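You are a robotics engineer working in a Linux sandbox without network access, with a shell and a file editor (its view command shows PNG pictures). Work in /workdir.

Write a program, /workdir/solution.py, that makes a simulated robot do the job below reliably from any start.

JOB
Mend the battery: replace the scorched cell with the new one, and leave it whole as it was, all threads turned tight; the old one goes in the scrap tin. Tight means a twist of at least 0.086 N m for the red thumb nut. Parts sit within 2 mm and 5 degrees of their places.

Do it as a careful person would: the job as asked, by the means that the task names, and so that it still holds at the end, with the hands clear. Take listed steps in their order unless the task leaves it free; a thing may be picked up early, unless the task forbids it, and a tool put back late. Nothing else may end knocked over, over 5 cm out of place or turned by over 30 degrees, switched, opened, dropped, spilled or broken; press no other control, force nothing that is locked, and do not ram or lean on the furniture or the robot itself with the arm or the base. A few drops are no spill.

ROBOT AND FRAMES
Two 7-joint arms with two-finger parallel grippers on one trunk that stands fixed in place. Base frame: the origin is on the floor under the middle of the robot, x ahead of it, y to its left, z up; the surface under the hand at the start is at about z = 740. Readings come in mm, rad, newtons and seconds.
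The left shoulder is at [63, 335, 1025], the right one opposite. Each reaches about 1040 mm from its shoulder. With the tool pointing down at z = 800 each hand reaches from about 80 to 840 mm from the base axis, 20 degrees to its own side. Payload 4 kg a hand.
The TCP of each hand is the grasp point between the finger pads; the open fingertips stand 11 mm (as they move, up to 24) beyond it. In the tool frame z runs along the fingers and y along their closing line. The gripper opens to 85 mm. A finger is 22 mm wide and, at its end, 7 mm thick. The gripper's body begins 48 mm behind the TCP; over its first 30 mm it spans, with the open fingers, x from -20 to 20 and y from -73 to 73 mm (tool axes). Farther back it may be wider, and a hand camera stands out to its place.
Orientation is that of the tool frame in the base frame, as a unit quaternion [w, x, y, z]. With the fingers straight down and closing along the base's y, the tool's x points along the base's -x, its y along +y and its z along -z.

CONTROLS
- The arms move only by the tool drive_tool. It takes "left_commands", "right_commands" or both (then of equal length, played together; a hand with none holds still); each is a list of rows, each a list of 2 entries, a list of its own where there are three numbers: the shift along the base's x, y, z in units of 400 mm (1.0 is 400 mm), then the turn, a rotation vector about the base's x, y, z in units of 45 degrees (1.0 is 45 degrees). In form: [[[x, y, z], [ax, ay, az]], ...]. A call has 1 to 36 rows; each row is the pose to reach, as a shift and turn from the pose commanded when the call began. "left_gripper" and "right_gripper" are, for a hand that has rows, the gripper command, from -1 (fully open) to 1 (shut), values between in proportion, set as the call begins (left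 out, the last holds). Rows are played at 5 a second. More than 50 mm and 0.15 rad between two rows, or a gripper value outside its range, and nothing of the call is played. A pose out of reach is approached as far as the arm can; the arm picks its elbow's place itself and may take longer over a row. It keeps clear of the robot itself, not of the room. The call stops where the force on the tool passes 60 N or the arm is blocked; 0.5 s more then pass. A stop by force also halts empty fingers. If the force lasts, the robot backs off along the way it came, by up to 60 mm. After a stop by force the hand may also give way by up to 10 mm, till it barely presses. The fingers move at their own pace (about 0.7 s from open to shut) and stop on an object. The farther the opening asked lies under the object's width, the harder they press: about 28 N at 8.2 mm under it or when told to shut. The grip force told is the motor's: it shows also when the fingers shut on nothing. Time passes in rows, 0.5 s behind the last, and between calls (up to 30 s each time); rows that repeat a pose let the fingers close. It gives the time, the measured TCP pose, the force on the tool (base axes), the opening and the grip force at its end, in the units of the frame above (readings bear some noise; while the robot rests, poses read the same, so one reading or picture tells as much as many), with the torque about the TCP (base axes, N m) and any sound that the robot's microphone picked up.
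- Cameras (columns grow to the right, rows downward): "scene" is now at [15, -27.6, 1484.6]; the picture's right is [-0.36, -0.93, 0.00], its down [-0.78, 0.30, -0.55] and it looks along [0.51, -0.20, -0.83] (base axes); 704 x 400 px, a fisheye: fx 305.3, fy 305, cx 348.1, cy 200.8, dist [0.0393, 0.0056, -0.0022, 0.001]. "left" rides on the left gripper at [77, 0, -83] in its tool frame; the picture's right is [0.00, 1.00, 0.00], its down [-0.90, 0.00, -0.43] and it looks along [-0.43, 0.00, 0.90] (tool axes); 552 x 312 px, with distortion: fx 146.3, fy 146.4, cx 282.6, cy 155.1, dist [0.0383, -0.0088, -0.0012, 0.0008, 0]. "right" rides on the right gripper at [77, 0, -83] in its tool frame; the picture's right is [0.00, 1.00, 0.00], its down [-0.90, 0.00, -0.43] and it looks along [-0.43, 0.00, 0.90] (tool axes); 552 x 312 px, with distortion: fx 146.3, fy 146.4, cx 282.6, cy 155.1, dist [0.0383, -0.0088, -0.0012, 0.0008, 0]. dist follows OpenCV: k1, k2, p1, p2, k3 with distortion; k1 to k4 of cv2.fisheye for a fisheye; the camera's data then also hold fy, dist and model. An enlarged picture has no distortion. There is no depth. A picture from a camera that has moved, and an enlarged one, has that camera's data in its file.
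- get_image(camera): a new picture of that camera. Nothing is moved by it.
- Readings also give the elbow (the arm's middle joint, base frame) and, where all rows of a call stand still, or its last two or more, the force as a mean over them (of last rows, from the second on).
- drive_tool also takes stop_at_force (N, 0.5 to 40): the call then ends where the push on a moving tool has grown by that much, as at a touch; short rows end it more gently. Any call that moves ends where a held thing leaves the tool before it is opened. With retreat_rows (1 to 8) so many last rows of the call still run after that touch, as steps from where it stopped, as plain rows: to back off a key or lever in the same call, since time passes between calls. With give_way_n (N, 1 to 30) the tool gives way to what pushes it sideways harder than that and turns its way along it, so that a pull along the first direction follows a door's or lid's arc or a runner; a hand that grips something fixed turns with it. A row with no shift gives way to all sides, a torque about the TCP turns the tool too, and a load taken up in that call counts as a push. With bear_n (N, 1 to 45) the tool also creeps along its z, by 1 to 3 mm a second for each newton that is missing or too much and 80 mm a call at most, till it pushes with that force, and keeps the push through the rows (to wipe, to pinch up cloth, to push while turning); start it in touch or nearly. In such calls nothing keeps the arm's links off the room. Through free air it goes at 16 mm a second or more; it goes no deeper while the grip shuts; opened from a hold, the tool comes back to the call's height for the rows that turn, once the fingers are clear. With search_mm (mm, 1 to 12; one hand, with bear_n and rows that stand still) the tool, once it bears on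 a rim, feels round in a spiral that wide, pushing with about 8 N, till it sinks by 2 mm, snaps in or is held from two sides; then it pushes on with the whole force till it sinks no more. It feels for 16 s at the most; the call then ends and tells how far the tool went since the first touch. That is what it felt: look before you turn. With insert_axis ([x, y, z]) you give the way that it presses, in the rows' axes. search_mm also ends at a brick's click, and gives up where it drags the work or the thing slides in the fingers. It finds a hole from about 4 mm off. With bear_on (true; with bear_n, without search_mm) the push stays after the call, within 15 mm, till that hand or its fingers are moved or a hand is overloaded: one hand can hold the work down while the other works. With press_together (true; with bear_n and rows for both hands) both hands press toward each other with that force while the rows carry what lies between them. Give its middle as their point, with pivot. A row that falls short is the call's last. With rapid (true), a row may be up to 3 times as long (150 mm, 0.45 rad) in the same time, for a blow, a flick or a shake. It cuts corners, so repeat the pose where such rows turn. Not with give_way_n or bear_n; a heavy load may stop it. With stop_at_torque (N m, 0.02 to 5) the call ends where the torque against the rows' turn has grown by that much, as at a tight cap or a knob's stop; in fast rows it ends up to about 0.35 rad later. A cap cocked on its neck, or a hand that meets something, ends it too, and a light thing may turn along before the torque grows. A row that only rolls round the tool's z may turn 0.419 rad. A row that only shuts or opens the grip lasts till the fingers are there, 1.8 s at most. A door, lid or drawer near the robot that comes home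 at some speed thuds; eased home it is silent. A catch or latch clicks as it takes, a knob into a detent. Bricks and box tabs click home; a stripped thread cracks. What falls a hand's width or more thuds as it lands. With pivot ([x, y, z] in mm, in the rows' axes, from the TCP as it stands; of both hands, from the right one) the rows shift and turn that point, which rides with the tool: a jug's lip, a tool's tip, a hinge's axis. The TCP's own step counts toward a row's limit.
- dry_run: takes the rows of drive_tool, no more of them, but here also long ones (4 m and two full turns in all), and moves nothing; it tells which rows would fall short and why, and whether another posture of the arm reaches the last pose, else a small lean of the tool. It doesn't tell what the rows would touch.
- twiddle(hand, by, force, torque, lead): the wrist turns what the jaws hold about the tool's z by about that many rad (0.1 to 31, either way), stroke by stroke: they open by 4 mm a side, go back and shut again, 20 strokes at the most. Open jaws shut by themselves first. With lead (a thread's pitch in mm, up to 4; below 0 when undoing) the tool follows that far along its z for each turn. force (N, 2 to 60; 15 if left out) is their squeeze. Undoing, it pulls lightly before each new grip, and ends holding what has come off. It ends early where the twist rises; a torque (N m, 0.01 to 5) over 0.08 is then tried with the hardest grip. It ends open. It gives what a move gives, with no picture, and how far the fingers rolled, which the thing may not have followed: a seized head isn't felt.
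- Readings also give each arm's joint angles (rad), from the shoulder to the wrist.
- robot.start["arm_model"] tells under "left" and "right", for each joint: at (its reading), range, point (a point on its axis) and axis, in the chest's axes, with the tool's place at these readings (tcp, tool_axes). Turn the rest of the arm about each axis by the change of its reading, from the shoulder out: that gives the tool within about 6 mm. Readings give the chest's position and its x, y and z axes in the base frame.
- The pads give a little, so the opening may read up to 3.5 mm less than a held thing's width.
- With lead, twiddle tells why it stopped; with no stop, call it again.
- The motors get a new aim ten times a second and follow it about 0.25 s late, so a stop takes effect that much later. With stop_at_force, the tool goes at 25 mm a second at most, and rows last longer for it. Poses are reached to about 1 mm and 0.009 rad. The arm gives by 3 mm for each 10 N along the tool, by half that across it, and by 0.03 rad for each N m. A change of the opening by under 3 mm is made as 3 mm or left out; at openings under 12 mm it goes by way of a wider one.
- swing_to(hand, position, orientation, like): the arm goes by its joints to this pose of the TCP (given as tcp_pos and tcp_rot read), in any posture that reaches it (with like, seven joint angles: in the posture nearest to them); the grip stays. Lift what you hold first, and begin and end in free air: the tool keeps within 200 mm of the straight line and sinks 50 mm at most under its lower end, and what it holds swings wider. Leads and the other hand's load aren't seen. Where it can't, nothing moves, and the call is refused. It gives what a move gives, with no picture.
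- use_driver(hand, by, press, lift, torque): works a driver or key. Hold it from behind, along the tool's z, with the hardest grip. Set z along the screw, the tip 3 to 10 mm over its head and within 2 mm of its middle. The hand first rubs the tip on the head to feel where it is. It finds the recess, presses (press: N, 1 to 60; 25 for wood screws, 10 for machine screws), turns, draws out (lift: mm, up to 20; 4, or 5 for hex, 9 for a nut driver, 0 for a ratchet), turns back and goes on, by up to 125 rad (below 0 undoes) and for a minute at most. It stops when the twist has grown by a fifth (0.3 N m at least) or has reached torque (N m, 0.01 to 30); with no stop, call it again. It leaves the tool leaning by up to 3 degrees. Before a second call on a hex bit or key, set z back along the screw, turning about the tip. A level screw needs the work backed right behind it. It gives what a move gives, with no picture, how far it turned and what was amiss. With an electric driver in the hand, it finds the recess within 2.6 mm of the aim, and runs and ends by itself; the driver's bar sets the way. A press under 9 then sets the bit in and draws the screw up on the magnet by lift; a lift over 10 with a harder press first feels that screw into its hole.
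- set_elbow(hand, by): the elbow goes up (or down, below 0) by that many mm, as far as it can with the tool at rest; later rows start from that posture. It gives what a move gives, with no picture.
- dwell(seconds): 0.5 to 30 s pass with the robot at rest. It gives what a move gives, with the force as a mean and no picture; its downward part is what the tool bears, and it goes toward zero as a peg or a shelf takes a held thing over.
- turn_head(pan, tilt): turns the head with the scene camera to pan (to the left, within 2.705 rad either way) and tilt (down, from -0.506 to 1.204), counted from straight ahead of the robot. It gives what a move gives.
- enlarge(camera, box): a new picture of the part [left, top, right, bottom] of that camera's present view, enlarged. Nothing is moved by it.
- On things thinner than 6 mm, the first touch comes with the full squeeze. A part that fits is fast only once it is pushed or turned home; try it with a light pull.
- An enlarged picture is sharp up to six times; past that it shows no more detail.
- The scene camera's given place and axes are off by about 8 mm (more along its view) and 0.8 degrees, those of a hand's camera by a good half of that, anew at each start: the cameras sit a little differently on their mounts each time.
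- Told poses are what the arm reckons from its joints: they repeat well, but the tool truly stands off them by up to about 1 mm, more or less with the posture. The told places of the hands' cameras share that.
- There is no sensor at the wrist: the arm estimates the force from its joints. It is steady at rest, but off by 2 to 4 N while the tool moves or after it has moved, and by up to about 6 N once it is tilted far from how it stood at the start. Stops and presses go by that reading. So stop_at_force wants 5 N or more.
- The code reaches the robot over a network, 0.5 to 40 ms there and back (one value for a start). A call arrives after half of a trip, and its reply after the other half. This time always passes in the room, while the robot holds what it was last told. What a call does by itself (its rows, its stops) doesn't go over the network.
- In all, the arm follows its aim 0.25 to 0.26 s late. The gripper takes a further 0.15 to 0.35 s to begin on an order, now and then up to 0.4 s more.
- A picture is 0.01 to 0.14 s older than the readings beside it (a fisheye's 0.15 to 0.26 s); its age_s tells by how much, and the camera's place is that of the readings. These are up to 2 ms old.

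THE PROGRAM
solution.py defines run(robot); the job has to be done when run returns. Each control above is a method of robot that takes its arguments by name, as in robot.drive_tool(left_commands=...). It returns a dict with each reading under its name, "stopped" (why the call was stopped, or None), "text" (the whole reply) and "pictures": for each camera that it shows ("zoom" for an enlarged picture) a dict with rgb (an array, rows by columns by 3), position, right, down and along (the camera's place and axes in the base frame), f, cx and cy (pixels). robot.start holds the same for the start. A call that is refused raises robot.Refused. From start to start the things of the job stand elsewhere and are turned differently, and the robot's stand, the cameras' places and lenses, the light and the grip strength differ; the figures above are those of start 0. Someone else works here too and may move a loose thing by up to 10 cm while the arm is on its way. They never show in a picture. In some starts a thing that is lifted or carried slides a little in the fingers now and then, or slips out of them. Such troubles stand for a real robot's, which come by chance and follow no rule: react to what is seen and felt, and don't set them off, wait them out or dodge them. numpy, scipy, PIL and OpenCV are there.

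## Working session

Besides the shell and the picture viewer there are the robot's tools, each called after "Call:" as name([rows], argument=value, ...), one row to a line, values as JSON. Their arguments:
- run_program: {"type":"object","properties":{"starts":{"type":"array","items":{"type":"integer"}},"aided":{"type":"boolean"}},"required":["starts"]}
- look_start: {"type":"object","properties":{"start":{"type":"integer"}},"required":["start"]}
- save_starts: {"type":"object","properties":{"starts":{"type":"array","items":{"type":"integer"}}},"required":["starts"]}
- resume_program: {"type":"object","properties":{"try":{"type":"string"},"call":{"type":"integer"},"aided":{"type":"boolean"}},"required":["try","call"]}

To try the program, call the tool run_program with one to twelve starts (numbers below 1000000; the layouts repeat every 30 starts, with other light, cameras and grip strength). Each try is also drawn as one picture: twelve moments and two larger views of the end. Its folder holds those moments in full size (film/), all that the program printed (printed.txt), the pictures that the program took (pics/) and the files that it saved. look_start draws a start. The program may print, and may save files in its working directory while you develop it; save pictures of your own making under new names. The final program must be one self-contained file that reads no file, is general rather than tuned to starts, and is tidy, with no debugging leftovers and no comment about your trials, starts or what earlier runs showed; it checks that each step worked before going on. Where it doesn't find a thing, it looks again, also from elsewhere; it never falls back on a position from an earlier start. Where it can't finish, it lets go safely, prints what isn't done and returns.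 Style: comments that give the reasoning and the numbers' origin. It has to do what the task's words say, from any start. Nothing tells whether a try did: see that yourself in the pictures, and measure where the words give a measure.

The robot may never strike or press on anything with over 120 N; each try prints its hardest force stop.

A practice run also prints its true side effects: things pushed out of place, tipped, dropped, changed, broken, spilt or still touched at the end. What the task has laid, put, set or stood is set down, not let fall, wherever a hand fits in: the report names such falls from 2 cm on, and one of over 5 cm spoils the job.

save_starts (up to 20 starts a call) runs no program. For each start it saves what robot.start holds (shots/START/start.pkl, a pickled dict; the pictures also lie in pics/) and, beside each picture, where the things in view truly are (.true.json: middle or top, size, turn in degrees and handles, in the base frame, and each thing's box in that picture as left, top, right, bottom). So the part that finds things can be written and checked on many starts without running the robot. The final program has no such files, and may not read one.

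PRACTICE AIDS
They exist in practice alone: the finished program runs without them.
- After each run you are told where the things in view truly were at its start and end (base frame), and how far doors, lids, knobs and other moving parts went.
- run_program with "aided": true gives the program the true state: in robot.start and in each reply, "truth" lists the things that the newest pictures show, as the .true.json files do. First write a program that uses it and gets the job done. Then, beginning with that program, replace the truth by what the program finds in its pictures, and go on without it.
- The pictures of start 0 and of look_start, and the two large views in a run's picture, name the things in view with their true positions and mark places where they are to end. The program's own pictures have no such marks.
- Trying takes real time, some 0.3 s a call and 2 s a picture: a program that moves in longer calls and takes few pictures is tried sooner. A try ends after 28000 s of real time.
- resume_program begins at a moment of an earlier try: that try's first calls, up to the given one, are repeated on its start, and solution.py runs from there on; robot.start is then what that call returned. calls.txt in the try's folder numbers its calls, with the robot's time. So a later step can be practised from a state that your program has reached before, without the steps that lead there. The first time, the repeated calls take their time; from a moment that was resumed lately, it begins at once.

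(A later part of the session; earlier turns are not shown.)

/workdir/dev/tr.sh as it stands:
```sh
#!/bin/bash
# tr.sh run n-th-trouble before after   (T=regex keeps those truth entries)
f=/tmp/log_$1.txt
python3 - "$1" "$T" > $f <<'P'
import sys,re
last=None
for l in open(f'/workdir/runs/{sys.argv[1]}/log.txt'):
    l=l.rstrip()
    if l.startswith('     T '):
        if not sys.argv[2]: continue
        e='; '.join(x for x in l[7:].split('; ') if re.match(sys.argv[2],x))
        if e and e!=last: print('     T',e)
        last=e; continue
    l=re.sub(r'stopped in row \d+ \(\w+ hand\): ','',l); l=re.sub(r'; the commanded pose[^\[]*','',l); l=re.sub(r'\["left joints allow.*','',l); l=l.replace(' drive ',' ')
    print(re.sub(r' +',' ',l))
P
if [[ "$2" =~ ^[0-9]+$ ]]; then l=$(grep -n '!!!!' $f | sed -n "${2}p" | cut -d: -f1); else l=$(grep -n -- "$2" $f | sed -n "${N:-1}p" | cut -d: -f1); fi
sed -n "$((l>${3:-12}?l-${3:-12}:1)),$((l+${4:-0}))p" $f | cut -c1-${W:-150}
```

```bash
cd /workdir && grep -H "left the tool" runs/*/log.txt | cut -c1-150; echo; for d in runs/0[12]*_start*; do [ -f $d/printed.txt ] && grep -H -v "mended" $d/printed.txt | cut -c1-140; done | grep -v "^runs/01[0-5]" | head -70
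```

```text
runs/022_start0/log.txt: 504 787s r drive 482.7 -439.6 855.7 y91.0 t0.6 w0.0 F [-0.4  0.1  1. ] j7 -63 ey -342  STOP stopped in row 4 (right hand): th
runs/026_start17/log.txt: 499 930s r drive 609.9 -369.8 892.0 y90.2 t0.3 w0.0 F [-1.7 -0.3  0.3] j7 -71 ey -281  STOP stopped in row 6 (right hand): t
runs/026_start20/log.txt: 335 574s r drive 509.8 -332.8 796.4 y-91.8 t0.2 w0.0 F [-0.7  0.3  1.3] j7 56 ey -460  STOP stopped in row 7 (right hand): t
runs/026_start53/log.txt: 242 409s r drive 426.0 -417.8 839.8 y46.8 t0.3 w0.0 F [-0.3  2.3  1.1] j7 -95 ey -295  STOP stopped in row 11 (right hand): 

runs/019_start2/printed.txt:take off the lid: there is no room for the lid
runs/019_start2/printed.txt:take off the lid: there is no room for the lid
runs/019_start2/printed.txt:take off the lid: there is no room for the lid
runs/019_start2/printed.txt:take off the lid: there is no room for the lid
runs/019_start2/printed.txt:take off the lid: there is no room for the lid
runs/019_start2/printed.txt:take off the lid: there is no room for the lid
runs/019_start2/printed.txt:Not done: take off the lid; take off the clamp bar; put the scorched cell in the tin; fit the new cell; put on t
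runs/019_start23/printed.txt:put the scorched cell in the tin: it found no way there; nothing moved
runs/019_start23/printed.txt:put the scorched cell in the tin: it found no way there; nothing moved
runs/019_start23/printed.txt:put the scorched cell in the tin: it found no way there; nothing moved
runs/019_start23/printed.txt:put the scorched cell in the tin: it found no way there; nothing moved
runs/019_start23/printed.txt:put the scorched cell in the tin: it found no way there; nothing moved
runs/019_start23/printed.txt:Not done: put the scorched cell in the tin; fit the new cell; put on the clamp bar; put on the lid; screw on th
runs/019_start27/printed.txt:put the scorched cell in the tin: the left hand did not find the case's rim
runs/019_start27/printed.txt:put the scorched cell in the tin: the left hand did not find the case's rim
runs/019_start27/printed.txt:put the scorched cell in the tin: the scorched cell does not lie in the fingers as it should
runs/019_start27/printed.txt:fit the new cell: the new cell does not sit in its clips
runs/019_start27/printed.txt:fit the new cell: the new cell does not sit in its clips
runs/019_start27/printed.txt:fit the new cell: the new cell does not sit in its clips
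runs/019_start27/printed.txt:fit the new cell: the new cell does not sit in its clips
runs/019_start27/printed.txt:fit the new cell: the new cell does not sit in its clips
runs/019_start27/printed.txt:Not done: fit the new cell; put on the clamp bar; put on the lid; screw on the left nut; screw on the right nut
runs/019_start4/printed.txt:put the scorched cell in the tin: the left hand did not find the case's rim
runs/019_start4/printed.txt:put the scorched cell in the tin: the left hand did not find the case's rim
runs/019_start4/printed.txt:put the scorched cell in the tin: the left hand did not find the case's rim
runs/019_start4/printed.txt:put the scorched cell in the tin: the left hand did not find the case's rim
runs/019_start4/printed.txt:put the scorched cell in the tin: the left hand did not find the case's rim
runs/019_start4/printed.txt:Not done: put the scorched cell in the tin; fit the new cell; put on the clamp bar; put on the lid; screw on the
runs/019_start7/printed.txt:put the scorched cell in the tin: the scorched cell did not get to the tin's floor
runs/019_start7/printed.txt:put the scorched cell in the tin: there is no room for the scorched cell
runs/019_start7/printed.txt:fit the new cell: the new cell does not sit in its clips
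runs/019_start7/printed.txt:fit the new cell: the new cell does not sit in its clips
runs/019_start7/printed.txt:fit the new cell: the new cell does not sit in its clips
runs/019_start7/printed.txt:fit the new cell: the new cell does not sit in its clips
runs/019_start7/printed.txt:fit the new cell: the new cell does not sit in its clips
runs/019_start7/printed.txt:Not done: fit the new cell; put on the clamp bar; put on the lid; screw on the left nut; screw on the right nut;
runs/019_start8/printed.txt:put the scorched cell in the tin: the left hand did not find the case's rim
runs/019_start8/printed.txt:put the scorched cell in the tin: the left hand did not find the case's rim
runs/019_start8/printed.txt:put the scorched cell in the tin: the left hand did not find the case's rim
runs/019_start8/printed.txt:put the scorched cell in the tin: the scorched cell does not lie in the fingers as it should
runs/019_start8/printed.txt:fit the new cell: the new cell does not sit in its clips
runs/019_start8/printed.txt:fit the new cell: the new cell does not sit in its clips
runs/019_start8/printed.txt:fit the new cell: the new cell does not sit in its clips
runs/019_start8/printed.txt:fit the new cell: the new cell does not sit in its clips
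runs/019_start8/printed.txt:fit the new cell: the new cell does not sit in its clips
runs/019_start8/printed.txt:Not done: fit the new cell; put on the clamp bar; put on the lid; screw on the left nut; screw on the right nut;
runs/020_start7/printed.txt:screw on the left nut: the left nut is not between the fingers
runs/020_start7/printed.txt:screw on the left nut: something is in the fingers' way
runs/020_start7/printed.txt:screw on the left nut: the left nut is not between the fingers
runs/020_start7/printed.txt:screw on the left nut: the left nut is not between the fingers
runs/020_start7/printed.txt:screw on the left nut: the left nut is not between the fingers
runs/020_start7/printed.txt:Not done: screw on the left nut; screw on the right nut; take the hands clear
runs/021_start7/printed.txt:screw on the left nut: the fingers did not close on the left nut
runs/022_start0/printed.txt:put on the lid: the lid does not go over the studs
runs/022_start0/printed.txt:put on the lid: the lid does not go over the studs
runs/022_start0/printed.txt:put on the lid: it slipped out of the fingers
runs/022_start0/printed.txt:put on the lid: the lid does not go over the studs
runs/022_start0/printed.txt:put on the lid: the lid does not go over the studs
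runs/022_start0/printed.txt:Not done: put on the lid; screw on the left nut; screw on the right nut; take the hands clear
runs/022_start1/printed.txt:screw on the right nut: the fingers did not close on the right nut
runs/022_start10/printed.txt:fit the new cell: the new cell does not go into its clips
runs/022_start12/printed.txt:put on the lid: the lid does not go over the studs
runs/022_start12/printed.txt:put on the lid: the lid does not go over the studs
runs/022_start12/printed.txt:put on the lid: the lid does not go over the studs
runs/022_start12/printed.txt:put on the lid: the lid does not go over the studs
runs/022_start12/printed.txt:put on the lid: the lid does not go over the studs
runs/022_start12/printed.txt:Not done: put on the lid; screw on the left nut; screw on the right nut; take the hands clear
runs/022_start13/printed.txt:fit the new cell: the new cell does not sit in its clips
runs/022_start13/printed.txt:fit the new cell: the new cell does not sit in its clips
runs/022_start13/printed.txt:fit the new cell: the new cell does not sit in its clips
```

```bash
cd /workdir && T='lid|case' dev/tr.sh 026_start53 1 8 60 | cut -c1-130
```

```text
 < parking 502.0 -530.0 750.0 y-43.5 t0.0
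 > pick lid 425.6 -418.3 783.0 y-133.5 t0.0
 238 402s r 426.3 -417.8 856.3 y46.3 t0.3 w26.8 F [ 0.6 -0.1 0.1] j7 -96 ey -296
 239 403s r 425.1 -418.9 824.6 y46.7 t0.1 w26.8 F [1.9 2.4 2.8] j7 -93 ey -301 g9.0
 240 405s r 425.8 -418.2 814.8 y46.7 t0.3 w26.8 F [1.1 1.5 0.8] j7 -92 ey -300 g9.0
 241 406s r 425.9 -418.2 814.9 y46.7 t0.3 w13.9 F [1.3 1.5 0.7] j7 -92 ey -300
     T case 426 -419 772 y-133 t0; lid 426 -419 797 y-133 t0
 242 409s r 426.0 -417.8 839.8 y46.8 t0.3 w0.0 F [-0.3 2.3 1.1] j7 -95 ey -295 STOP the held thing left the tool
!!!! TROUBLE 242 pick it slipped out of the fingers
 > free_hands
 243 410s r 426.0 -417.8 839.8 y46.7 t0.3 w26.8 F [-0.3 2.3 1.1] j7 -95 ey -296
 244 411s r 425.9 -417.9 856.3 y46.8 t0.3 w26.8 F [1.1 2.5 0. ] j7 -96 ey -294
 > unbrace
==== 4 take off the lid attempt 1 call 244 t 411.4
 > survey
 245 413s r 484.3 -406.6 1019.8 y90.0 t0.1 w85.2 F [0.8 2.5 1.3] j7 -70 ey -310
 247 415s r 484.2 -547.4 1019.5 y89.9 t0.1 w85.2 F [0.2 1.6 0.6] j7 -51 ey -359
 fit board [246, 248] 442.6 -507.2 750.0 y-5.8 t0.0 d [-0.7 0.1 0. ] q0.86
 > find case
 249 417s r 425.9 -418.2 856.5 y46.5 t0.3 w85.2 F [0.3 1.5 2.4] j7 -96 ey -291
 fit case [250] 462.5 -447.3 750.0 y-96.3 t0.0 d [-4.4 46.8 0. ] q0.05
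 > survey
 251 419s r 442.5 -407.2 1020.6 y90.2 t0.5 w85.2 F [-1.2 2.9 1.1] j7 -69 ey -313
 253 421s r 442.1 -547.4 1018.7 y89.9 t0.3 w85.2 F [0.1 1.9 1.5] j7 -48 ey -350
 fit board [252, 254] 442.2 -507.4 750.0 y-5.7 t0.0 d [-1.1 0.4 0. ] q0.80
 255 423s r 442.4 -507.3 856.6 y89.9 t0.3 w85.2 F [1.6 2.4 1.8] j7 -45 ey -349
 256 426s r 442.8 -507.8 856.1 y9.9 t0.0 w85.2 F [1.4 1.9 3. ] j7 -110 ey -294
 257 428s r 491.9 -726.2 855.4 y9.4 t1.0 w83.2 F [-7. 19.8 5.5] j7 -103 ey -451
 258 429s r 491.1 -726.5 857.2 y10.1 t0.4 w81.1 F [-11.1 34.3 8.7] j7 -102 ey -455
!!!! TROUBLE 258 find the right hand did not arrive: out of reach
 > free_hands
 > unbrace
==== 4 take off the lid attempt 2 call 258 t 428.8
 > survey
 259 431s r 442.7 -526.0 1019.0 y10.8 t1.0 w85.2 F [0.1 2.8 1.9] j7 -119 ey -302
 260 432s r 442.2 -507.9 1020.2 y9.9 t0.5 w85.2 F [-0.7 -0.4 1.6] j7 -123 ey -290
 261 435s r 442.6 -507.2 1020.1 y90.2 t0.3 w85.2 F [1.1 0.4 1.1] j7 -52 ey -327
 262 436s r 402.3 -407.0 1020.3 y90.0 t0.3 w85.2 F [ 0.4 -0.7 0.9] j7 -71 ey -316
 264 438s r 401.6 -548.2 1019.5 y90.0 t0.3 w85.2 F [-0.1 1.8 2. ] j7 -44 ey -337
 fit board [263, 265] 442.2 -507.0 750.0 y-5.8 t0.0 d [-1.2 0.5 0. ] q0.68
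 > find case
 266 441s r 425.8 -418.2 856.0 y46.5 t0.2 w85.2 F [-0.1 1.1 2.8] j7 -90 ey -270
 fit case [267] 428.1 -413.8 750.0 y-133.5 t0.0 d [-5. -1.2 0. ] q0.12
 > survey
 268 443s r 482.4 -406.9 1020.3 y89.6 t0.4 w85.2 F [-0.1 3.6 -1. ] j7 -67 ey -291
 270 444s r 481.8 -547.0 1019.4 y90.2 t0.1 w85.2 F [-0.3 3.2 1.7] j7 -46 ey -341
 fit board [269, 271] 443.4 -507.8 750.0 y-5.4 t0.0 d [ 0.3 -0.2 0. ] q0.87
 272 448s r 269.5 -344.2 856.5 y90.2 t0.2 w85.2 F [0.2 2.1 1.3] j7 -73 ey -305
 fit case [273] 259.2 -342.4 750.0 y-92.5 t0.0 d [ -1.6 -10.8 0. ] q0.08
 274 450s r 444.1 -507.6 855.7 y90.2 t0.2 w85.2 F [-1. 2.2 1.4] j7 -43 ey -347
 275 451s r 443.5 -508.0 856.1 y94.9 t0.0 w85.2 F [ 0.4 1.9 -0.1] j7 -39 ey -350
 276 453s r 395.8 -708.1 851.7 y96.0 t3.2 w85.2 F [ 0.9 28.8 -2.6] j7 -17 ey -462
 277 454s r 393.3 -704.3 855.2 y96.6 t1.4 w85.2 F [ 4.6 47.5 -3.1] j7 -17 ey -466
!!!! TROUBLE 277 find the right hand did not arrive: out of reach
 > free_hands
 > unbrace
==== 4 take off the lid attempt 3 call 277 t 453.9
 > survey
 278 456s r 438.4 -542.4 1025.8 y94.1 t2.9 w85.2 F [-0.3 -0.5 2.5] j7 -43 ey -359
 279 457s r 443.2 -508.0 1019.7 y96.6 t0.9 w85.2 F [0.6 1.5 1.5] j7 -49 ey -340
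 280 458s r 443.7 -507.7 1019.8 y90.0 t0.4 w85.2 F [ 0.7 0.6 -0.2] j7 -55 ey -339
 281 460s r 443.1 -407.9 1019.8 y90.0 t0.3 w85.2 F [-0.5 1.8 0.8] j7 -71 ey -315
 283 461s r 443.4 -548.4 1020.0 y90.0 t0.5 w85.2 F [0.8 3.2 2.7] j7 -48 ey -356
 fit board [282, 284] 443.2 -507.2 750.0 y-5.4 t0.0 d [0. 0.2 0. ] q0.86
 > find case
 285 464s r 425.0 -417.7 856.0 y46.3 t0.3 w85.2 F [0.4 0.9 2. ] j7 -95 ey -285
 fit case [286] 433.6 -402.9 750.0 y-144.0 t0.0 d [-16.7 -4.8 0. ] q0.03
 > survey
 287 466s r 403.3 -407.9 1020.1 y90.2 t0.2 w85.2 F [0. 2.1 1.4] j7 -71 ey -317
```

```bash
cd /workdir && T='lid|case|nut' dev/tr.sh 026_start17 1 36 40 | cut -c1-150
```

```text
     T case 481 -542 772 y-78 t0; lid 481 -541 797 y-78 t0; nut 468 -482 793 y176 t0; nut 493 -603 798 y16 t0
 480 912s r 493.2 -603.0 817.2 y11.9 t0.5 w22.1 F [-2.4 1.4 3.5] j7 -105 ey -375
 > thread_holds right nut
 fit lid [481] 480.9 -541.7 783.0 y-78.4 t0.0 d [-0.1 -0.1 0. ] q0.93
     T case 480 -543 774 y-78 t2; lid 481 -541 800 y-78 t2; nut 468 -481 794 y176 t2; nut 493 -603 802 y16 t2
 482 914s r 492.6 -602.4 822.2 y12.3 t0.5 w22.1 F [-1.6 -0.4 -4.2] j7 -105 ey -373
 < thread_holds False
 > find case
     T case 479 -545 806 y-77 t6; lid 480 -542 831 y-77 t6; nut 466 -483 821 y177 t6; nut 493 -603 838 y18 t6
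 484 915s r 493.5 -602.8 857.8 y12.3 t0.4 w22.3 F [ 0.3 0.8 -2.1] j7 -107 ey -367
     T case 467 -483 804 y-78 t5; lid 468 -480 830 y-79 t5; nut 455 -421 820 y176 t5; nut 480 -541 835 y18 t5
 485 916s r 480.5 -541.7 855.7 y12.2 t0.3 w22.3 F [-0.8 -0.4 -2.9] j7 -111 ey -328
     T case 467 -483 804 y-78 t5; lid 468 -480 830 y-79 t5; nut 455 -421 820 y176 t5; nut 480 -542 835 y18 t5
 fit lid [486] 486.0 -527.8 783.0 y-70.8 t0.0 d [-12.7 7.6 0. ] q0.10
 > survey
     T case 509 -326 816 y-88 t47; lid 509 -307 833 y-88 t47; nut 507 -268 785 y171 t47; nut 510 -350 879 y113 t47
 487 919s r 509.8 -348.4 899.7 y90.0 t0.2 w21.6 F [-0.9 0.1 -3.6] j7 -72 ey -276
     T case 514 -413 818 y-94 t43; lid 514 -395 836 y-94 t43; nut 517 -353 791 y167 t43; nut 511 -440 879 y111 t43
 489 920s r 510.6 -439.2 900.3 y90.0 t0.2 w21.2 F [-0.7 2.3 -3.1] j7 -61 ey -316
     T case 514 -507 820 y-95 t39; lid 515 -491 839 y-95 t39; nut 518 -446 798 y165 t39; nut 510 -539 879 y109 t39
 491 922s r 510.2 -538.3 899.9 y90.0 t0.2 w21.2 F [-2.4 0.2 -3.2] j7 -50 ey -367
     T case 514 -507 820 y-95 t39; lid 515 -491 839 y-95 t39; nut 518 -446 798 y165 t39; nut 510 -540 879 y109 t39
 fit board [488, 490, 492] 549.9 -498.3 750.0 y1.2 t0.0 d [1. 0.9 0. ] q0.56
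     T case 534 -297 787 y-89 t22; lid 535 -286 810 y-89 t22; nut 533 -231 783 y167 t22; nut 535 -344 835 y106 t22
 493 924s r 535.6 -342.3 854.9 y90.0 t0.3 w21.2 F [-0.8 0.9 -2. ] j7 -71 ey -270
 fit lid [494] 518.0 -345.4 783.0 y-160.8 t0.0 d [18.1 -2.9 0. ] q0.04
     T case 475 -304 791 y-118 t22; lid 476 -294 814 y-118 t22; nut 502 -244 790 y141 t22; nut 448 -346 836 y106 t22
 495 926s r 448.2 -344.0 856.5 y90.0 t0.3 w21.2 F [ 0.7 -0.4 -2.1] j7 -70 ey -275
 fit lid [496] 448.0 -344.0 783.0 y-45.0 t0.0 d [0. 0. 0.] q0.00
     T case 666 -451 798 y-42 t16; lid 665 -443 822 y-42 t16; nut 620 -404 805 y-150 t16; nut 710 -484 835 y105 t16
 497 928s r 710.0 -482.8 856.3 y89.9 t0.5 w21.2 F [-1.5 1.4 -0.8] j7 -67 ey -371
     T case 666 -450 798 y-42 t16; lid 665 -443 822 y-42 t16; nut 620 -404 805 y-150 t16; nut 710 -484 835 y105 t16
 fit lid [498] 699.3 -482.3 783.0 y-83.4 t0.0 d [ 0.3 -10.7 0. ] q0.01
 > survey
     T case 603 -458 774 y-84 t4; lid 603 -459 799 y-84 t4; nut 596 -398 798 y170 t4; nut 608 -521 797 y82 t4
 499 930s r 609.9 -369.8 892.0 y90.2 t0.3 w0.0 F [-1.7 -0.3 0.3] j7 -71 ey -281 STOP the held thing left the tool['heard: thud']
!!!! TROUBLE 499 survey it slipped out of the fingers
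 > free_hands
 > unbrace
==== 11 screw on the right nut attempt 1 call 499 t 929.8
 > start_nut right nut
 > find right nut
 500 931s r 609.8 -370.3 856.3 y90.2 t0.3 w40.0 F [ 0.7 -0.9 0.8] j7 -70 ey -280
 fit right nut [501] 589.1 -380.8 750.0 y-90.1 t0.0 d [ 10.8 -20.8 0. ] q0.23
 > survey
 502 933s r 550.0 -398.3 1020.5 y89.6 t0.3 w85.1 F [-0.2 0.1 0.4] j7 -70 ey -299
 504 935s r 550.1 -538.3 1019.6 y89.7 t0.3 w85.1 F [0.3 0.3 1.2] j7 -55 ey -364
 fit board [503, 505] 557.0 -514.9 750.0 y-1.7 t0.0 d [-0.2 -0.7 0. ] q0.82
 506 938s r 602.2 -388.4 855.5 y0.2 t0.3 w40.0 F [-1.4 0.3 0.1] j7 -145 ey -229
 507 940s r set_e 602.0 -387.8 856.1 y0.2 t0.3 w40.0 F [-0.1 -0.7 1.1] j7 -162 ey -315 ['right hand out of reach, approached as far as the arm can: ro
 fit right nut [508] 615.6 -391.2 750.0 y180.0 t0.0 d [-13.6 3.2 0. ] q0.19
 509 942s r 615.7 -528.5 855.8 y0.3 t0.2 w40.0 F [-1.4 -1.6 -0.3] j7 -149 ey -392
 fit right nut [510] 624.7 -522.8 750.0 y180.0 t0.0 d [-8.7 -5.2 0. ] q0.16
 511 944s r 731.5 -597.4 855.7 y-0.2 t0.4 w40.0 F [-1.8 -0.1 1.7] j7 -158 ey -483 ['right hand out of reach, approached as far as the arm can: row 4 (
 512 945s r 732.5 -598.1 855.2 y-0.2 t0.5 w40.0 F [ 0.2 -0.7 0.8] j7 -158 ey -485 ['right hand out of reach, approached as far as the arm can: row 1 (
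!!!! TROUBLE 512 find the right hand did not arrive: out of reach
 > free_hands
 > unbrace
==== 11 screw on the right nut attempt 2 call 512 t 945.0
 > start_nut right nut
 > find right nut
 513 948s r 610.1 -369.9 856.2 y90.1 t0.2 w40.0 F [-0.8 1.5 0.2] j7 -83 ey -344
 fit right nut [514] 587.8 -383.3 750.0 y-90.1 t0.0 d [ 13.3 -22. 0. ] q0.28
 515 949s r 587.7 -383.8 855.8 y89.6 t0.3 w40.0 F [ 0.3 0.8 -0.5] j7 -82 ey -351
 fit right nut [516] 598.1 -383.0 750.0 y-90.1 t0.0 d [-0.3 10.3 0. ] q0.27
 517 950s r 598.4 -382.9 855.6 y90.2 t0.4 w40.0 F [-1.3 1.2 -0.6] j7 -81 ey -351
 fit right nut [518] 596.0 -383.2 750.0 y-90.1 t0.0 d [ 0.2 -2.1 0. ] q0.28
 > survey
 519 952s r 516.5 -415.0 1020.9 y90.2 t0.2 w85.1 F [-0.3 0.6 0.7] j7 -77 ey -353
 521 954s r 517.3 -555.3 1019.4 y89.8 t0.2 w85.1 F [0.5 1.4 0.1] j7 -61 ey -410
 fit board [520, 522] 557.9 -515.3 750.0 y-2.2 t0.0 d [ 0.8 -1.2 0. ] q0.71
 523 957s r 620.2 -525.4 856.2 y-0.5 t0.3 w40.5 F [-0.4 -0.1 1.2] j7 -147 ey -374
 fit right nut [524] 629.4 -518.7 750.0 y180.0 t0.0 d [-9.4 -7.3 0. ] q0.26
 525 958s r 629.0 -518.6 856.0 y0.2 t0.4 w40.5 F [-0.6 -1.3 -1. ] j7 -147 ey -371
 fit right nut [526] 627.9 -521.8 750.0 y180.0 t0.0 d [1.6 3.1 0. ] q0.26
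 527 960s r 627.9 -521.8 856.3 y0.2 t0.5 w40.5 F [-0.7 -0.4 1.4] j7 -147 ey -371
 fit right nut [528] 627.3 -521.4 750.0 y180.0 t0.0 d [ 0.5 -0.4 0. ] q0.24
```

```bash
cd /workdir && cat dev/rep.py; cat dev/t12.py; cat dev/slides.py; ls runs/026_start17 runs/026_start17/film; cat shots/0/pics/*scene*.true.json 2>/dev/null | head -c 3000
```

```text
import pickle, sys, time, glob, json, re, os
for _f in sorted(glob.glob('/workdir/src/[a-c]_*.py')): exec(open(_f).read())
np.set_printoptions(precision=2,suppress=True,linewidth=200)
ALL={p.name:p for p in (BOARD,CASE,STUD,TIN,LID,BAR,*NUTS,*CELLS)}
_M={}
def picfile(run,call):
    if run not in _M:
        calls=[int(l.split()[0]) for l in open(f'/workdir/runs/{run}/calls.txt') if l.split() and l.split()[-1] in('enlarge','get_image')]
        files=sorted((f for f in glob.glob(f'/workdir/runs/{run}/pics/*.png') if not os.path.basename(f).startswith('000')),key=lambda f:int(os.path.basename(f).split('_')[0]))
        _M[run]=dict(zip(calls[::-1],files[::-1]))
    return _M[run][call]
def view(run,rec):
    call,at,axes,opening,mount,hiding=rec
    f=picfile(run,call); p=json.load(open(f[:-3]+'json')); p['rgb']=cv2.imread(f)[:,:,::-1]
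    v=View(p,Pose(at,axes),opening,mount); v.hiding=hiding; v.call=call; return v
def fits(pattern,part,test=lambda d:True):
    for f in sorted(glob.glob(f'/workdir/runs/{pattern}/fits.pkl')):
        run=f.split('/')[-2]
        for d in pickle.load(open(f,'rb')):
            if part in d['part'] and test(d):
                yield dict(d,run=run,part=ALL[d['part']],guess=Pose(*d['guess']),pose=Pose(*d['pose']),views=[view(run,r) for r in d['views']])
def draw(v,items,text='',margin=1.5):
    im=v.rgb[:,:,::-1].clip(0,255).astype(np.uint8).copy()
    m=v.open_part(margin); cs,_=cv2.findContours((m<.5).astype(np.uint8),cv2.RETR_LIST,cv2.CHAIN_APPROX_NONE); cv2.drawContours(im,cs,-1,(255,0,255),1)
    for part,pose in items:
        e=find_edges(v,part,pose,1.2,margin)
        for u in v.project(outline(v,pose(part.points))[0]): cv2.circle(im,tuple(int(a) for a in u.round()),1,(255,255,0),-1)
        for u in e[2]: cv2.circle(im,tuple(int(a) for a in u.round()),1,(0,255,255),-1)
    cv2.putText(im,text,(3,16),cv2.FONT_HERSHEY_SIMPLEX,0.55,(0,255,255),1)
    return im
def mont(ims,cols,scale=1,out='/workdir/v/a.png'):
    ims=[cv2.resize(cv2.resize(i,(552,312)),None,fx=scale,fy=scale,interpolation=cv2.INTER_AREA) for i in ims]
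    while len(ims)%cols: ims.append(np.zeros_like(ims[0]))
    cv2.imwrite(out,np.vstack([np.hstack(ims[i:i+cols]) for i in range(0,len(ims),cols)]))
def show(F,cols=3,scale=0.85):
    mont([draw(d['views'][0],[(d['part'],d['pose'])],'%s %d q%.2f'%(d['run'],d['views'][0].call,d['q'])) for d in F],cols,scale)
_T={}
def truth(run,call,name,near=None):
    """latest truth entry logged up to the picture's call"""
    if run not in _T:
        rows=[];T=None;n=0
        for l in open(f'/workdir/runs/{run}/log.txt'):
            if l.startswith('     T '): rows.append([None,[e.split() for e in l[7:].strip().split('; ') if e]])
            m=re.match(r' *(\d+) \d+s ',l) or re.match(r' +fit .*?\[(?:\d+, )*(\d+)\]',l)
            if m:
                for r in rows[::-1]:
                    if r[0] is not None: break
                    r[0]=int(m.group(1))
        _T[run]=rows
    best=None
    for n,es in _T[run]:
        if n is None or n>call: break
        c=[np.array([float(e[1]),float(e[2]),float(e[3]),float(e[4][1:]),float(e[5][1:])]) for e in es if e[0]==name]
        if c: best=min(c,key=lambda a:0 if near is None else np.linalg.norm(a[:2]-near[:2]))
    return best
exec(open('dev/rep.py').read())
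out=[]
for d in fits('026*','lid',lambda d:d['span']==4):
    v=d['views'][0]; run=d['run']
    for r in pickle.load(open(f'runs/{run}/fits.pkl','rb')):
        if r['views'][0][0]==v.call: rec=r['views'][0]
    v2=view(run,(v.call+2,v.tool.at+[0,0,6],v.tool.axes,v.opening,rec[4],[h+[0,0,6] for h in rec[5]]))
    rise=v2.told.at[2]-v.told.at[2]
    p,q=fit(LID,d['pose'],[v2],(3,3,10,3,5,2),5)
    nut=d['pose'].inverse()(np.r_[v.tool.at[:2],783])
    out.append((v.call>300,round(agreement(LID,d['pose'],[v2])/d['q'],2),round(d['q'],2),round(rise,1),round(p(nut)[2]-783,1),round(q,2),run[9:],v.call))
for o in sorted(out): print(*o)
import sys,re,numpy as np
# prints jumps of things relative to the tool while held, and jumps of things that lie about
for run in sys.argv[1:]:
    out=[];T=None;prev={};held=None;step='';lastT=[]
    for l in open(f'/workdir/runs/{run}/log.txt'):
        if l.startswith('===='): step=l[5:32].strip()
        if l.startswith('     T '):
            T=[(e.split()[0],np.array(list(map(float,e.split()[1:4]))),int(e.split()[4][1:]),int(e.split()[5][1:])) for e in l[7:].strip().split('; ') if e]
            continue
        m=re.match(r' *(\d+) (\d+)s r \w+ (\S+) (\S+) (\S+) y(\S+) t(\S+) w(\S+)',l)
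        if not m or T is None: continue
        n,t,x,y,z,yaw,tilt,w=map(float,m.groups()); p=np.array([x,y,z])
        near=[e for e in T if np.linalg.norm((e[1]-p)[:2])<25 and 8<z-e[1][2]<36 and abs(w-{'lid':14,'bar':14,'nut':21.6,'cell':18.3,'old':18.3}.get(e[0],-9))<1.5]
        if near and tilt<1.5:
            e=near[0]; a=np.radians(yaw); d=e[1]-p; rel=np.array([-(d[0]*np.cos(a)+d[1]*np.sin(a)),-d[0]*np.sin(a)+d[1]*np.cos(a),-d[2],e[3]])
            if held and held[0]==e[0] and np.abs(rel-held[1]).max()>2.2: out.append(f'  call {n:.0f} t{t:.0f} [{step}] {e[0]} in hand {held[1].round(1)} -> {rel.round(1)} z{z:.0f}')
            held=(e[0],rel)
        else:
            if held and w<10: out.append(f'  call {n:.0f} t{t:.0f} [{step}] {held[0]} LOST z{z:.0f}')
            held=None
        for name in ('case','tin','cell','lid','bar','nut','old'):
            now=[e for e in T if e[0]==name]; old=prev.get(name,[])
            if len(now)==len(old):
                for e in now:
                    o=min(old,key=lambda o:np.linalg.norm(o[1]-e[1]))
                    if np.linalg.norm(o[1]-e[1])>6 and not any(np.linalg.norm((q[1]-p)[:2])<25 and z-q[1][2]<36 for q in [e]) and (name in('case','tin') or len(now)==1 and name!='cell' and name!='nut'): out.append(f'  call {n:.0f} t{t:.0f} [{step}] {name} moved {o[1]} y{o[2]} -> {e[1]} y{e[2]} t{e[3]}')
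            if now: prev[name]=now
        T=None
    print(run); print('\n'.join(out))
runs/026_start17:
calls.txt
film
film.png
fits.pkl
log.txt
pics
printed.txt
solution.py
state0.pkl
state1.pkl
state10.pkl
state11.pkl
state2.pkl
state3.pkl
state4.pkl
state5.pkl
state6.pkl
state7.pkl
state8.pkl
state9.pkl

runs/026_start17/film:
00_0s.png
01_40s.png
02_76s.png
03_110s.png
04_161s.png
05_229s.png
06_327s.png
07_448s.png
08_624s.png
09_743s.png
10_877s.png
11_1008s.png
{"time_s": 0.0, "things": [{"name": "battery case", "centre": [400.0, -468.0, 772.0], "size": [150.0, 84.0, 44.0], "yaw": -85.0, "tilt": 0, "foot_top_z": [750.0, 794.0], "box": [413, 181, 470, 208]}, {"name": "battery case lid", "centre": [400.0, -468.0, 797.0], "size": [150.0, 84.0, 28.0], "yaw": -85.0, "tilt": 0, "foot_top_z": [783.0, 811.0], "box": [415, 163, 470, 202]}, {"name": "cell", "centre": [535.0, -355.0, 759.0], "size": [18.0, 65.0, 18.0], "yaw": 88.0, "tilt": 11, "foot_top_z": [748.0, 770.0], "box": [382, 154, 395, 172]}, {"name": "red thumb nut", "centre": [395.0, -406.0, 793.0], "size": [22.0, 22.0, 12.0], "yaw": -85.0, "tilt": 0, "foot_top_z": [787.0, 799.0]}, {"name": "red thumb nut", "centre": [406.0, -530.0, 793.0], "size": [22.0, 22.0, 12.0], "yaw": -85.0, "tilt": 0, "foot_top_z": [787.0, 799.0]}, {"name": "scrap tin", "top": [516.0, -570.0, 754.0], "size": [94.0, 54.0], "yaw": -133.0}, {"name": "mailer right front ear", "centre": [338.0, -60.0, 741.0], "handles": [[342.0, -79.0, 741.0]], "moves": "turns", "axis": [-1.0, 0.0, 0.0], "pivot": [336.0, -35.0, 741.0], "now": -0.0, "shut_open": [90.0, 0.0], "box": [305, 241, 329, 267]}, {"name": "mailer right outer wall", "centre": [425.0, -70.0, 741.0], "moves": "turns", "axis": [-1.0, 0.0, 0.0], "pivot": [425.0, -38.0, 741.0], "now": -0.0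, "shut_open": [90.0, 0.0], "box": [294, 205, 328, 247]}, {"name": "mailer front wall", "centre": [337.0, 50.0, 741.0], "moves": "turns", "axis": [0.0, 1.0, 0.0], "pivot": [368.0, 50.0, 741.0], "now": 0.0, "shut_open": [90.0, 0.0], "box": [243, 245, 312, 291]}, {"name": "mailer", "centre": [425.0, 50.0, 741.0], "size": [176.0, 113.0, 3.0], "yaw": -90.0, "tilt": 0, "foot_top_z": [740.0, 743.0], "box": [236, 211, 305, 269]}, {"name": "mailer right wall top", "centre": [425.0, -105.0, 741.0], "moves": "turns", "axis": [-1.0, 0.0, 0.0], "pivot": [425.0, -101.0, 741.0], "now": 0.0, "shut_open": [90.0, 0.0], "box": [315, 205, 330, 237]}, {"name": "label", "centre": [525.0, -190.0, 816.0], "size": [88.0, 44.0, 0.0], "yaw": -90.0, "tilt": 0, "foot_top_z": [815.0, 816.0], "box": [321, 159, 356, 179]}, {"name": "mailer right inner wall", "centre": [425.0, -139.0, 741.0], "handles": [[425.0, -162.0, 741.0]], "moves": "turns", "axis": [-1.0, 0.0, 0.0], "pivot": [425.0, -108.0, 741.0], "now": 0.0, "shut_open": [90.0, 0.0], "box": [318, 199, 351, 237]}, {"name": "mailer right back ear", "centre": [512.0, -60.0, 741.0], "handles": [[508.0, -79.0, 741.0]], "moves": "turns", "axis": [-1.0, 0.0, 0.0], "pivot": [514.0, -35.0, 741.0], "now": 0.0, "shut_open": [90.0, 0.0], "box": [287, 193, 310, 212]}, {"name": "mailer back wall", "centre": [513.0, 50.0, 741.0], "moves": "turns", "axis": [0.0, -1.0, 0.0], "pivot": [481.0, 50.0, 741.0], "now": -0.0, "shut_open": [90.0, 0.0], "box": [233, 195, 293, 232]}, {"name": "mailer left front ear", "centre": [338.0, 160.0, 741.0], "handles": [[342.0, 179.0, 741.0]], "moves": "turns", "axis": [1.0, 0.0, 0.0], "pivot": [336.0, 135.
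```

```bash
cd /workdir && python3 dev/t12.py
```

```text
False 0.87 0.85 7.7 -0.3 0.89 20 218
False 0.9 1.0 6.6 -0.6 0.9 15 217
False 0.9 1.0 6.8 -0.8 1.0 19 117
False 0.91 0.91 7.0 -0.3 0.79 0 219
False 0.91 1.0 6.6 -0.6 0.91 15 117
False 0.95 0.83 7.3 -0.0 0.88 16 218
False 0.95 1.0 6.4 0.2 1.0 17 218
False 0.98 1.0 6.6 0.2 1.0 44 218
False 0.98 1.0 7.0 -0.8 1.0 19 217
False 1.0 0.95 6.5 -0.5 1.0 12 218
False 1.0 0.98 7.2 -0.5 1.0 33 217
False 1.0 1.0 6.4 -0.1 1.0 53 117
False 1.0 1.0 6.7 -0.7 1.0 33 117
False 1.0 1.0 6.8 -0.6 1.0 43 118
False 1.0 1.0 6.8 -0.1 1.0 44 118
False 1.0 1.0 6.9 -0.5 1.0 0 119
False 1.0 1.0 7.0 -0.4 0.98 16 118
False 1.0 1.0 7.2 -0.5 1.0 53 219
False 1.0 1.0 7.2 0.0 1.0 43 218
False 1.0 1.0 7.2 0.1 1.0 17 118
False 1.01 0.84 6.7 -0.4 0.82 21 242
False 1.01 0.89 6.5 3.9 0.83 20 117
False 1.02 0.96 7.1 -0.2 0.98 21 142
False 1.02 0.98 7.1 -0.4 0.98 12 118
True 0.0 0.98 4.7 4.7 0.98 19 478
True 0.0 0.98 5.5 5.3 1.0 44 408
True 0.0 1.0 4.9 4.6 1.0 21 513
True 0.0 1.0 5.0 4.6 1.0 16 421
True 0.0 1.0 5.1 4.2 1.0 44 487
True 0.0 1.0 5.2 -3.6 0.72 0 401
True 0.0 1.0 5.4 5.4 1.0 15 433
True 0.0 1.0 5.4 5.4 1.0 21 435
True 0.03 0.9 5.1 5.0 0.95 16 499
True 0.05 0.98 5.2 6.0 0.95 17 403
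True 0.06 0.92 5.7 4.1 0.91 20 569
True 0.12 0.84 5.1 4.5 0.95 0 479
True 0.16 1.0 5.4 4.6 1.0 19 400
True 0.21 0.98 5.5 3.3 1.0 33 478
True 0.21 1.0 5.2 4.7 0.97 43 403
True 0.3 0.76 5.5 7.1 0.84 20 485
True 0.33 1.0 4.8 4.5 0.95 43 488
True 0.39 0.95 5.1 5.7 0.95 12 426
True 0.42 0.89 4.9 23.6 0.07 12 504
True 0.44 1.0 5.0 3.8 0.97 15 511
True 0.53 1.0 5.4 5.2 1.0 33 400
True 0.68 0.92 5.0 3.6 0.93 17 481
```

```bash
cd /workdir && python3 dev/slides.py $(ls runs | grep -E '^(019|02[0-6])_') 2>/dev/null | grep -E "^0|in hand|LOST" | grep -B1 -E "in hand|LOST" | grep -v "^--" | cut -c1-170 | head -80
```

```text
019_start2
  call 229 t393 [3 take off the lid attempt] lid in hand [ 0.1  0.2 18.2  0. ] -> [ 0.8 -0.9 24.1  0. ] z855
  call 332 t525 [3 take off the lid attempt] lid in hand [ 0.9 -0.2 27.1  0. ] -> [ 0.6 -0.3 32.   0. ] z900
  call 336 t532 [3 take off the lid attempt] lid in hand [-0.2 -0.5 31.8  1. ] -> [ 0.5 -0.4 31.3  4. ] z813
  call 345 t544 [3 take off the lid attempt] lid in hand [ 0.6 -0.9 31.5  4. ] -> [ 0.7 -0.7 31.   1. ] z796
019_start23
  call 210 t374 [2 take off the right nut at] nut in hand [ 1.1  0.  18.9  1. ] -> [ 0.3  0.6 16.2  1. ] z787
019_start27
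  call 49 t78 [1 take off the left nut att] nut in hand [-1.9  0.9 19.4  0. ] -> [ 0.4 -0.4 19.6  0. ] z815
021_start7
  call 460 t768 [9 screw on the left nut att] nut in hand [-1.2  0.4 17.8  2. ] -> [-0.8  0.2 14.9  0. ] z856
022_start0
  call 450 t731 [8 put on the lid attempt 1] lid in hand [ 0.1 -0.4 17.9  0. ] -> [ 0.5 -0.1 23.8  0. ] z856
  call 501 t783 [8 put on the lid attempt 1] lid in hand [-0.2  0.2 24.3  0. ] -> [-0.3 -0.4 28.1  0. ] z836
  call 504 t787 [8 put on the lid attempt 1] lid LOST z856
  call 652 t960 [8 put on the lid attempt 4] lid in hand [ 0.9 -0.9 18.2  0. ] -> [ 0.8 -0.6 24.8  1. ] z856
022_start1
  call 386 t658 [9 screw on the left nut att] nut in hand [-0.6 -0.3 20.3  0. ] -> [-0.9  0.8 21.1  3. ] z824
  call 388 t660 [9 screw on the left nut att] nut in hand [-0.9  0.8 21.1  3. ] -> [-0.6  0.4 20.7  0. ] z819
022_start12
  call 426 t703 [8 put on the lid attempt 0] lid in hand [-0.   0.2 19.3  0. ] -> [-0.1 -0.2 22.1  0. ] z856
  call 605 t914 [8 put on the lid attempt 2] lid in hand [-0.   0.4 17.8  0. ] -> [-0.5 -0.6 22.   0. ] z856
  call 627 t938 [8 put on the lid attempt 2] lid in hand [ 0.1 -0.  22.1  0. ] -> [ 0.3 -0.7 25.9  0. ] z856
  call 702 t1026 [8 put on the lid attempt 3] lid in hand [-0.1  0.5 18.3  0. ] -> [-0.1 -0.5 24.   0. ] z832
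  call 766 t1103 [8 put on the lid attempt 4] lid in hand [ 0.2 -0.1 18.4  0. ] -> [-0.3 -0.2 22.3  0. ] z856
  call 799 t1138 [8 put on the lid attempt 4] lid in hand [-0.3  0.2 21.7  0. ] -> [-0.1 -0.1 25.   0. ] z856
  call 810 t1149 [8 put on the lid attempt 4] lid in hand [-0.6  0.3 24.6  0. ] -> [-0.3 -0.6 30.7  0. ] z856
022_start14
  call 233 t404 [3 take off the lid attempt] lid in hand [-0.1  0.5 17.8  0. ] -> [-0.5  0.1 17.9  3. ] z799
  call 374 t657 [5 put the scorched cell in] old in hand [ 6.7 -0.1 21.8 43. ] -> [ 7.4  0.4 22.8 46. ] z794
022_start32
  call 288 t516 [5 put the scorched cell in] old in hand [-0.7  0.1 18.6  0. ] -> [-0.1 -0.7 19.1  3. ] z856
  call 576 t1047 [10 screw on the right nut a] nut in hand [-1.2 -0.8 18.6  4. ] -> [-1.  -0.2 18.1  0. ] z816
026_start12
  call 346 t580 [7 fit the new cell attempt] cell in hand [-7.3 -0.5 18.7 27. ] -> [-6.5 -0.3 18.4 31. ] z855
026_start15
  call 295 t499 [6 put the scorched cell in] old in hand [ 0.1  0.2 19.3  0. ] -> [-0.6 -0.4 19.2  3. ] z900
026_start16
  call 122 t203 [2 take off the left nut att] nut in hand [ 0.4 -0.6 19.1  0. ] -> [-0.4  0.5 15.7  0. ] z856
  call 150 t248 [3 take off the right nut at] nut in hand [ 0.5  0.6 19.2  0. ] -> [-1.8 -0.6 19.5  0. ] z814
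  call 162 t271 [3 take off the right nut at] nut in hand [ 1.1  0.9 19.   0. ] -> [-1.3 -0.4 19.2  0. ] z814
  call 388 t661 [9 put on the lid attempt 1] lid in hand [ 0.2 -0.2 17.8  0. ] -> [-1.   0.8 24.1  0. ] z855
026_start17
  call 400 t676 [10 screw on the left nut at] nut in hand [-0.6  0.2 20.8  3. ] -> [-0.3 -0.3 20.4  0. ] z818
  call 484 t915 [11 screw on the right nut a] nut in hand [-0.3 -0.7 20.2  2. ] -> [ 0.5 -0.1 19.8  6. ] z858
  call 487 t919 [11 screw on the right nut a] nut in hand [ 0.3  0.8 20.7  5. ] -> [ 1.6 -0.2 20.7 47. ] z900
  call 489 t920 [11 screw on the right nut a] nut in hand [ 1.6 -0.2 20.7 47. ] -> [ 0.8 -0.4 21.3 43. ] z900
  call 491 t922 [11 screw on the right nut a] nut in hand [ 0.8 -0.4 21.3 43. ] -> [ 0.7  0.2 20.9 39. ] z900
  call 493 t924 [11 screw on the right nut a] nut in hand [ 0.7  0.2 20.9 39. ] -> [ 1.7  0.6 19.9 22. ] z855
  call 497 t928 [11 screw on the right nut a] nut in hand [ 2.   0.2 20.5 22. ] -> [ 1.2 -0.  21.3 16. ] z856
  call 499 t930 [11 screw on the right nut a] nut LOST z892
026_start20
  call 335 t574 [7 fit the new cell attempt] cell LOST z796
  call 486 t824 [10 screw on the left nut at] nut in hand [ 0.   0.3 17.8  0. ] -> [-0.5 -0.3 17.8  3. ] z822
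  call 488 t825 [10 screw on the left nut at] nut in hand [-0.5 -0.3 17.8  3. ] -> [-0.4 -0.2 17.4  0. ] z816
  call 570 t1062 [11 screw on the right nut a] nut in hand [-0.2  0.  17.9  0. ] -> [ 0.3  0.2 18.6  3. ] z822
026_start21
  call 266 t435 [4 take off the lid attempt] lid in hand [ 1.  -0.  18.4  0. ] -> [ 0.8  0.1 21.2  0. ] z855
026_start33
  call 287 t487 [6 put the scorched cell in] old in hand [-0.3 -0.2 19.   0. ] -> [-0.4 -0.4 18.2  4. ] z855
  call 475 t892 [11 screw on the right nut a] nut in hand [-0.  -0.6 20.4  7. ] -> [-0.4 -0.7 17.2  0. ] z815
026_start43
  call 485 t918 [11 screw on the right nut a] nut in hand [ 0.5 -0.6 20.   3. ] -> [ 0.3 -0.8 19.7  0. ] z818
026_start44
  call 44 t59 [2 take off the left nut att] nut in hand [ 0.1 -1.7 19.6  0. ] -> [-0.2  0.7 19.3  0. ] z813
  call 50 t71 [2 take off the left nut att] nut in hand [ 0.5 -0.8 18.7  0. ] -> [ 0.6  1.5 19.3  0. ] z813
  call 68 t106 [2 take off the left nut att] nut in hand [-0.5 -1.6 19.5  0. ] -> [-0.5  1.  20.2  0. ] z815
  call 86 t141 [2 take off the left nut att] nut in hand [ 1.1 -1.2 19.   0. ] -> [ 0.6  1.  18.7  0. ] z816
  call 168 t286 [3 take off the right nut at] nut in hand [ 0.3 -1.7 19.2  0. ] -> [-0.7  0.7 19.6  0. ] z815
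  call 174 t297 [3 take off the right nut at] nut in hand [ 0.9 -1.2 19.9  0. ] -> [ 0.3  1.4 19.7  0. ] z816
  call 180 t309 [3 take off the right nut at] nut in hand [-0.4 -1.6 19.3  0. ] -> [-0.7  1.4 20.   0. ] z816
  call 186 t321 [3 take off the right nut at] nut in hand [ 0.4 -1.5 19.4  0. ] -> [-0.4  1.2 19.1  0. ] z816
  call 383 t665 [9 put on the lid attempt 0] lid in hand [ 1.6 -0.2 19.1  0. ] -> [ 0.7 -0.4 25.   0. ] z822
  call 407 t699 [10 screw on the left nut at] nut in hand [-0.8  0.9 19.8  0. ] -> [-1.  -1.3 19.2  0. ] z817
026_start53
  call 242 t409 [4 take off the lid attempt] lid LOST z840
```

```bash
cd /workdir && T='lid' dev/tr.sh 022_start0 "left the tool" 26 8 | cut -c1-150; echo; T='lid' dev/tr.sh 026_start44 "put on the lid attempt 0" 0 40 | cut -c1-130
```

```text
 > check_grasp
 fit lid [497] 383.5 -465.0 816.9 y-95.2 t0.5 d [-0.6 -0.1 0.1] q0.95
 < check_grasp True
 grasp [-0.4 0.6 38.8] [-0. -0.6 3.1]
 > lower 382.7 -465.2 783.0 y-92.0 t0.0
     T lid 383 -465 832 y-89 t0
 498 779s r 383.0 -465.2 856.4 y91.1 t0.7 w13.9 F [-0.2 1.1 1.3] j7 -55 ey -358
     T lid 384 -465 817 y-89 t0
 499 781s r 383.3 -465.3 841.7 y91.1 t0.7 w13.9 F [1.1 2.6 2.1] j7 -54 ey -362 g9.0
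     T lid 383 -465 814 y-89 t0
 500 782s r 383.2 -465.2 838.3 y91.1 t0.7 w13.9 F [-0.2 1.7 0.3] j7 -54 ey -363 g9.0
     T lid 384 -465 808 y-89 t0
 501 783s r 383.6 -465.3 836.1 y90.6 t0.6 w13.9 F [0.2 1.8 2. ] j7 -54 ey -363 g9.0
 502 784s r 383.7 -465.3 836.1 y90.6 t0.6 w13.9 F [1.2 1. 3.6] j7 -54 ey -363 g9.0 STOP force
 < lower 14.288979763451607
 off [ 0.4 -0.1 14.3]
!!!! TROUBLE 502 put on the lid the lid does not go over the studs
 > free_hands
     T lid 384 -465 827 y-89 t0
 503 785s r 383.2 -465.0 855.7 y90.6 t0.6 w13.9 F [0.9 1.6 3.1] j7 -56 ey -357
 > unbrace
 > parking lid -0.4 0.6 38.8 y-176.9 t0.6
 < parking 482.0 -440.0 750.0 y-92.0 t0.0
 > put_down 482.0 -440.0 750.0 y-92.0 t0.0
 > lower 482.0 -440.0 750.0 y-92.0 t0.0
     T lid 487 -440 775 y-89 t8
 504 787s r 482.7 -439.6 855.7 y91.0 t0.6 w0.0 F [-0.4 0.1 1. ] j7 -63 ey -342 STOP the held thing left the tool
!!!! TROUBLE 504 lower it slipped out of the fingers
 > free_hands
 > unbrace
==== 8 put on the lid attempt 3 call 504 t 787.0
 > find lid
     T lid 487 -440 775 y-89 t9
 505 788s r 482.0 -439.9 856.1 y87.8 t0.2 w74.5 F [ 0.5 -0.1 2.4] j7 -65 ey -342
 fit lid [506] 484.4 -442.7 750.0 y-93.5 t0.0 d [3. 2.3 0. ] q0.60

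==== 9 put on the lid attempt 0 call 366 t 638.5
 > find lid
 367 642s r 580.3 -597.7 856.0 y19.5 t0.3 w85.1 F [-0.1 1.1 -1. ] j7 -118 ey -408
 fit lid [368] 580.4 -597.9 750.0 y-160.6 t0.0 d [-0.4 -0.1 0. ] q0.88
 < find 580.4 -597.9 750.0 y-160.6 t0.0
 > pick lid 580.4 -597.9 750.0 y-160.6 t0.0
 369 643s r 580.5 -597.8 856.0 y19.5 t0.3 w26.8 F [-0.1 1.2 -1. ] j7 -118 ey -408
 370 646s r 580.1 -598.4 791.9 y19.3 t0.4 w26.8 F [0.3 0.1 0.2] j7 -116 ey -418 g9.0
 371 648s r 579.5 -598.2 782.3 y19.3 t0.1 w26.8 F [ 0.5 1. -1.2] j7 -116 ey -422 g9.0
     T lid 581 -600 764 y-161 t0
 372 650s r 580.5 -598.8 782.2 y19.3 t0.0 w14.0 F [-0.2 1.6 -0.8] j7 -117 ey -422
     T lid 581 -600 788 y-161 t0
 373 652s r 580.6 -598.7 806.1 y19.3 t0.0 w14.0 F [ 0.7 0.8 -2.7] j7 -117 ey -418
     T lid 581 -599 837 y-161 t0
 374 654s r 580.6 -598.2 855.7 y19.3 t0.1 w14.0 F [ 0.1 0.6 -2.4] j7 -118 ey -411
 > find case
     T lid 338 -543 838 y-71 t0
 375 657s r 338.1 -541.9 856.7 y109.0 t0.1 w14.0 F [ 1.1 -0.3 -1.5] j7 -30 ey -421
     T lid 339 -543 838 y-71 t0
 fit case [376] 441.7 -505.7 750.0 y-70.8 t0.0 d [-0.5 -0. 0. ] q0.97
 < find 441.7 -505.7 750.0 y-70.8 t0.0
     T lid 442 -507 837 y-71 t0
 377 658s r 441.8 -505.6 855.3 y109.3 t0.2 w14.0 F [ 0.4 1.2 -1. ] j7 -43 ey -413
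 > check_grasp
 fit lid [378] 442.4 -505.2 822.5 y-70.7 t0.2 d [ 0. 0.6 -0.6] q0.93
 grasp [-0.2 -0.6 32.8] [-0. 0. -0.]
 > lower 441.7 -505.7 783.0 y-70.8 t0.0
     T lid 442 -508 838 y-71 t0
 379 659s r 441.4 -506.7 856.6 y109.3 t0.2 w14.0 F [ 0.2 1.3 -1.2] j7 -43 ey -413
     T lid 441 -508 817 y-71 t0
 380 661s r 440.6 -506.2 835.2 y109.3 t0.3 w14.0 F [ 1.3 0.2 -0.6] j7 -43 ey -416 g9.0
     T lid 442 -507 815 y-71 t0
 381 662s r 441.4 -505.2 833.7 y109.3 t0.3 w14.0 F [ 0.9 -0.2 -0.8] j7 -43 ey -416 g9.0
     T lid 442 -508 810 y-71 t0
 382 663s r 441.3 -506.5 829.1 y108.8 t0.5 w14.0 F [ 0.3 0.3 -1.2] j7 -43 ey -420 g9.0
     T lid 442 -507 797 y-71 t0
 383 665s r 441.4 -506.5 822.0 y108.8 t0.3 w14.0 F [ 0.8 0.1 -2. ] j7 -43 ey -423 g9.0 STOP force
     T lid 442 -508 797 y-71 t0
 384 667s r 441.7 -506.5 822.0 y109.3 t0.2 w14.0 F [ 0.6 0.5 -1.2] j7 -43 ey -422 g9.0 STOP force
 > check_grasp
 fit lid [385] 441.9 -506.1 783.3 y-70.7 t0.2 d [ 0. -0.2 -5.9] q0.77
```

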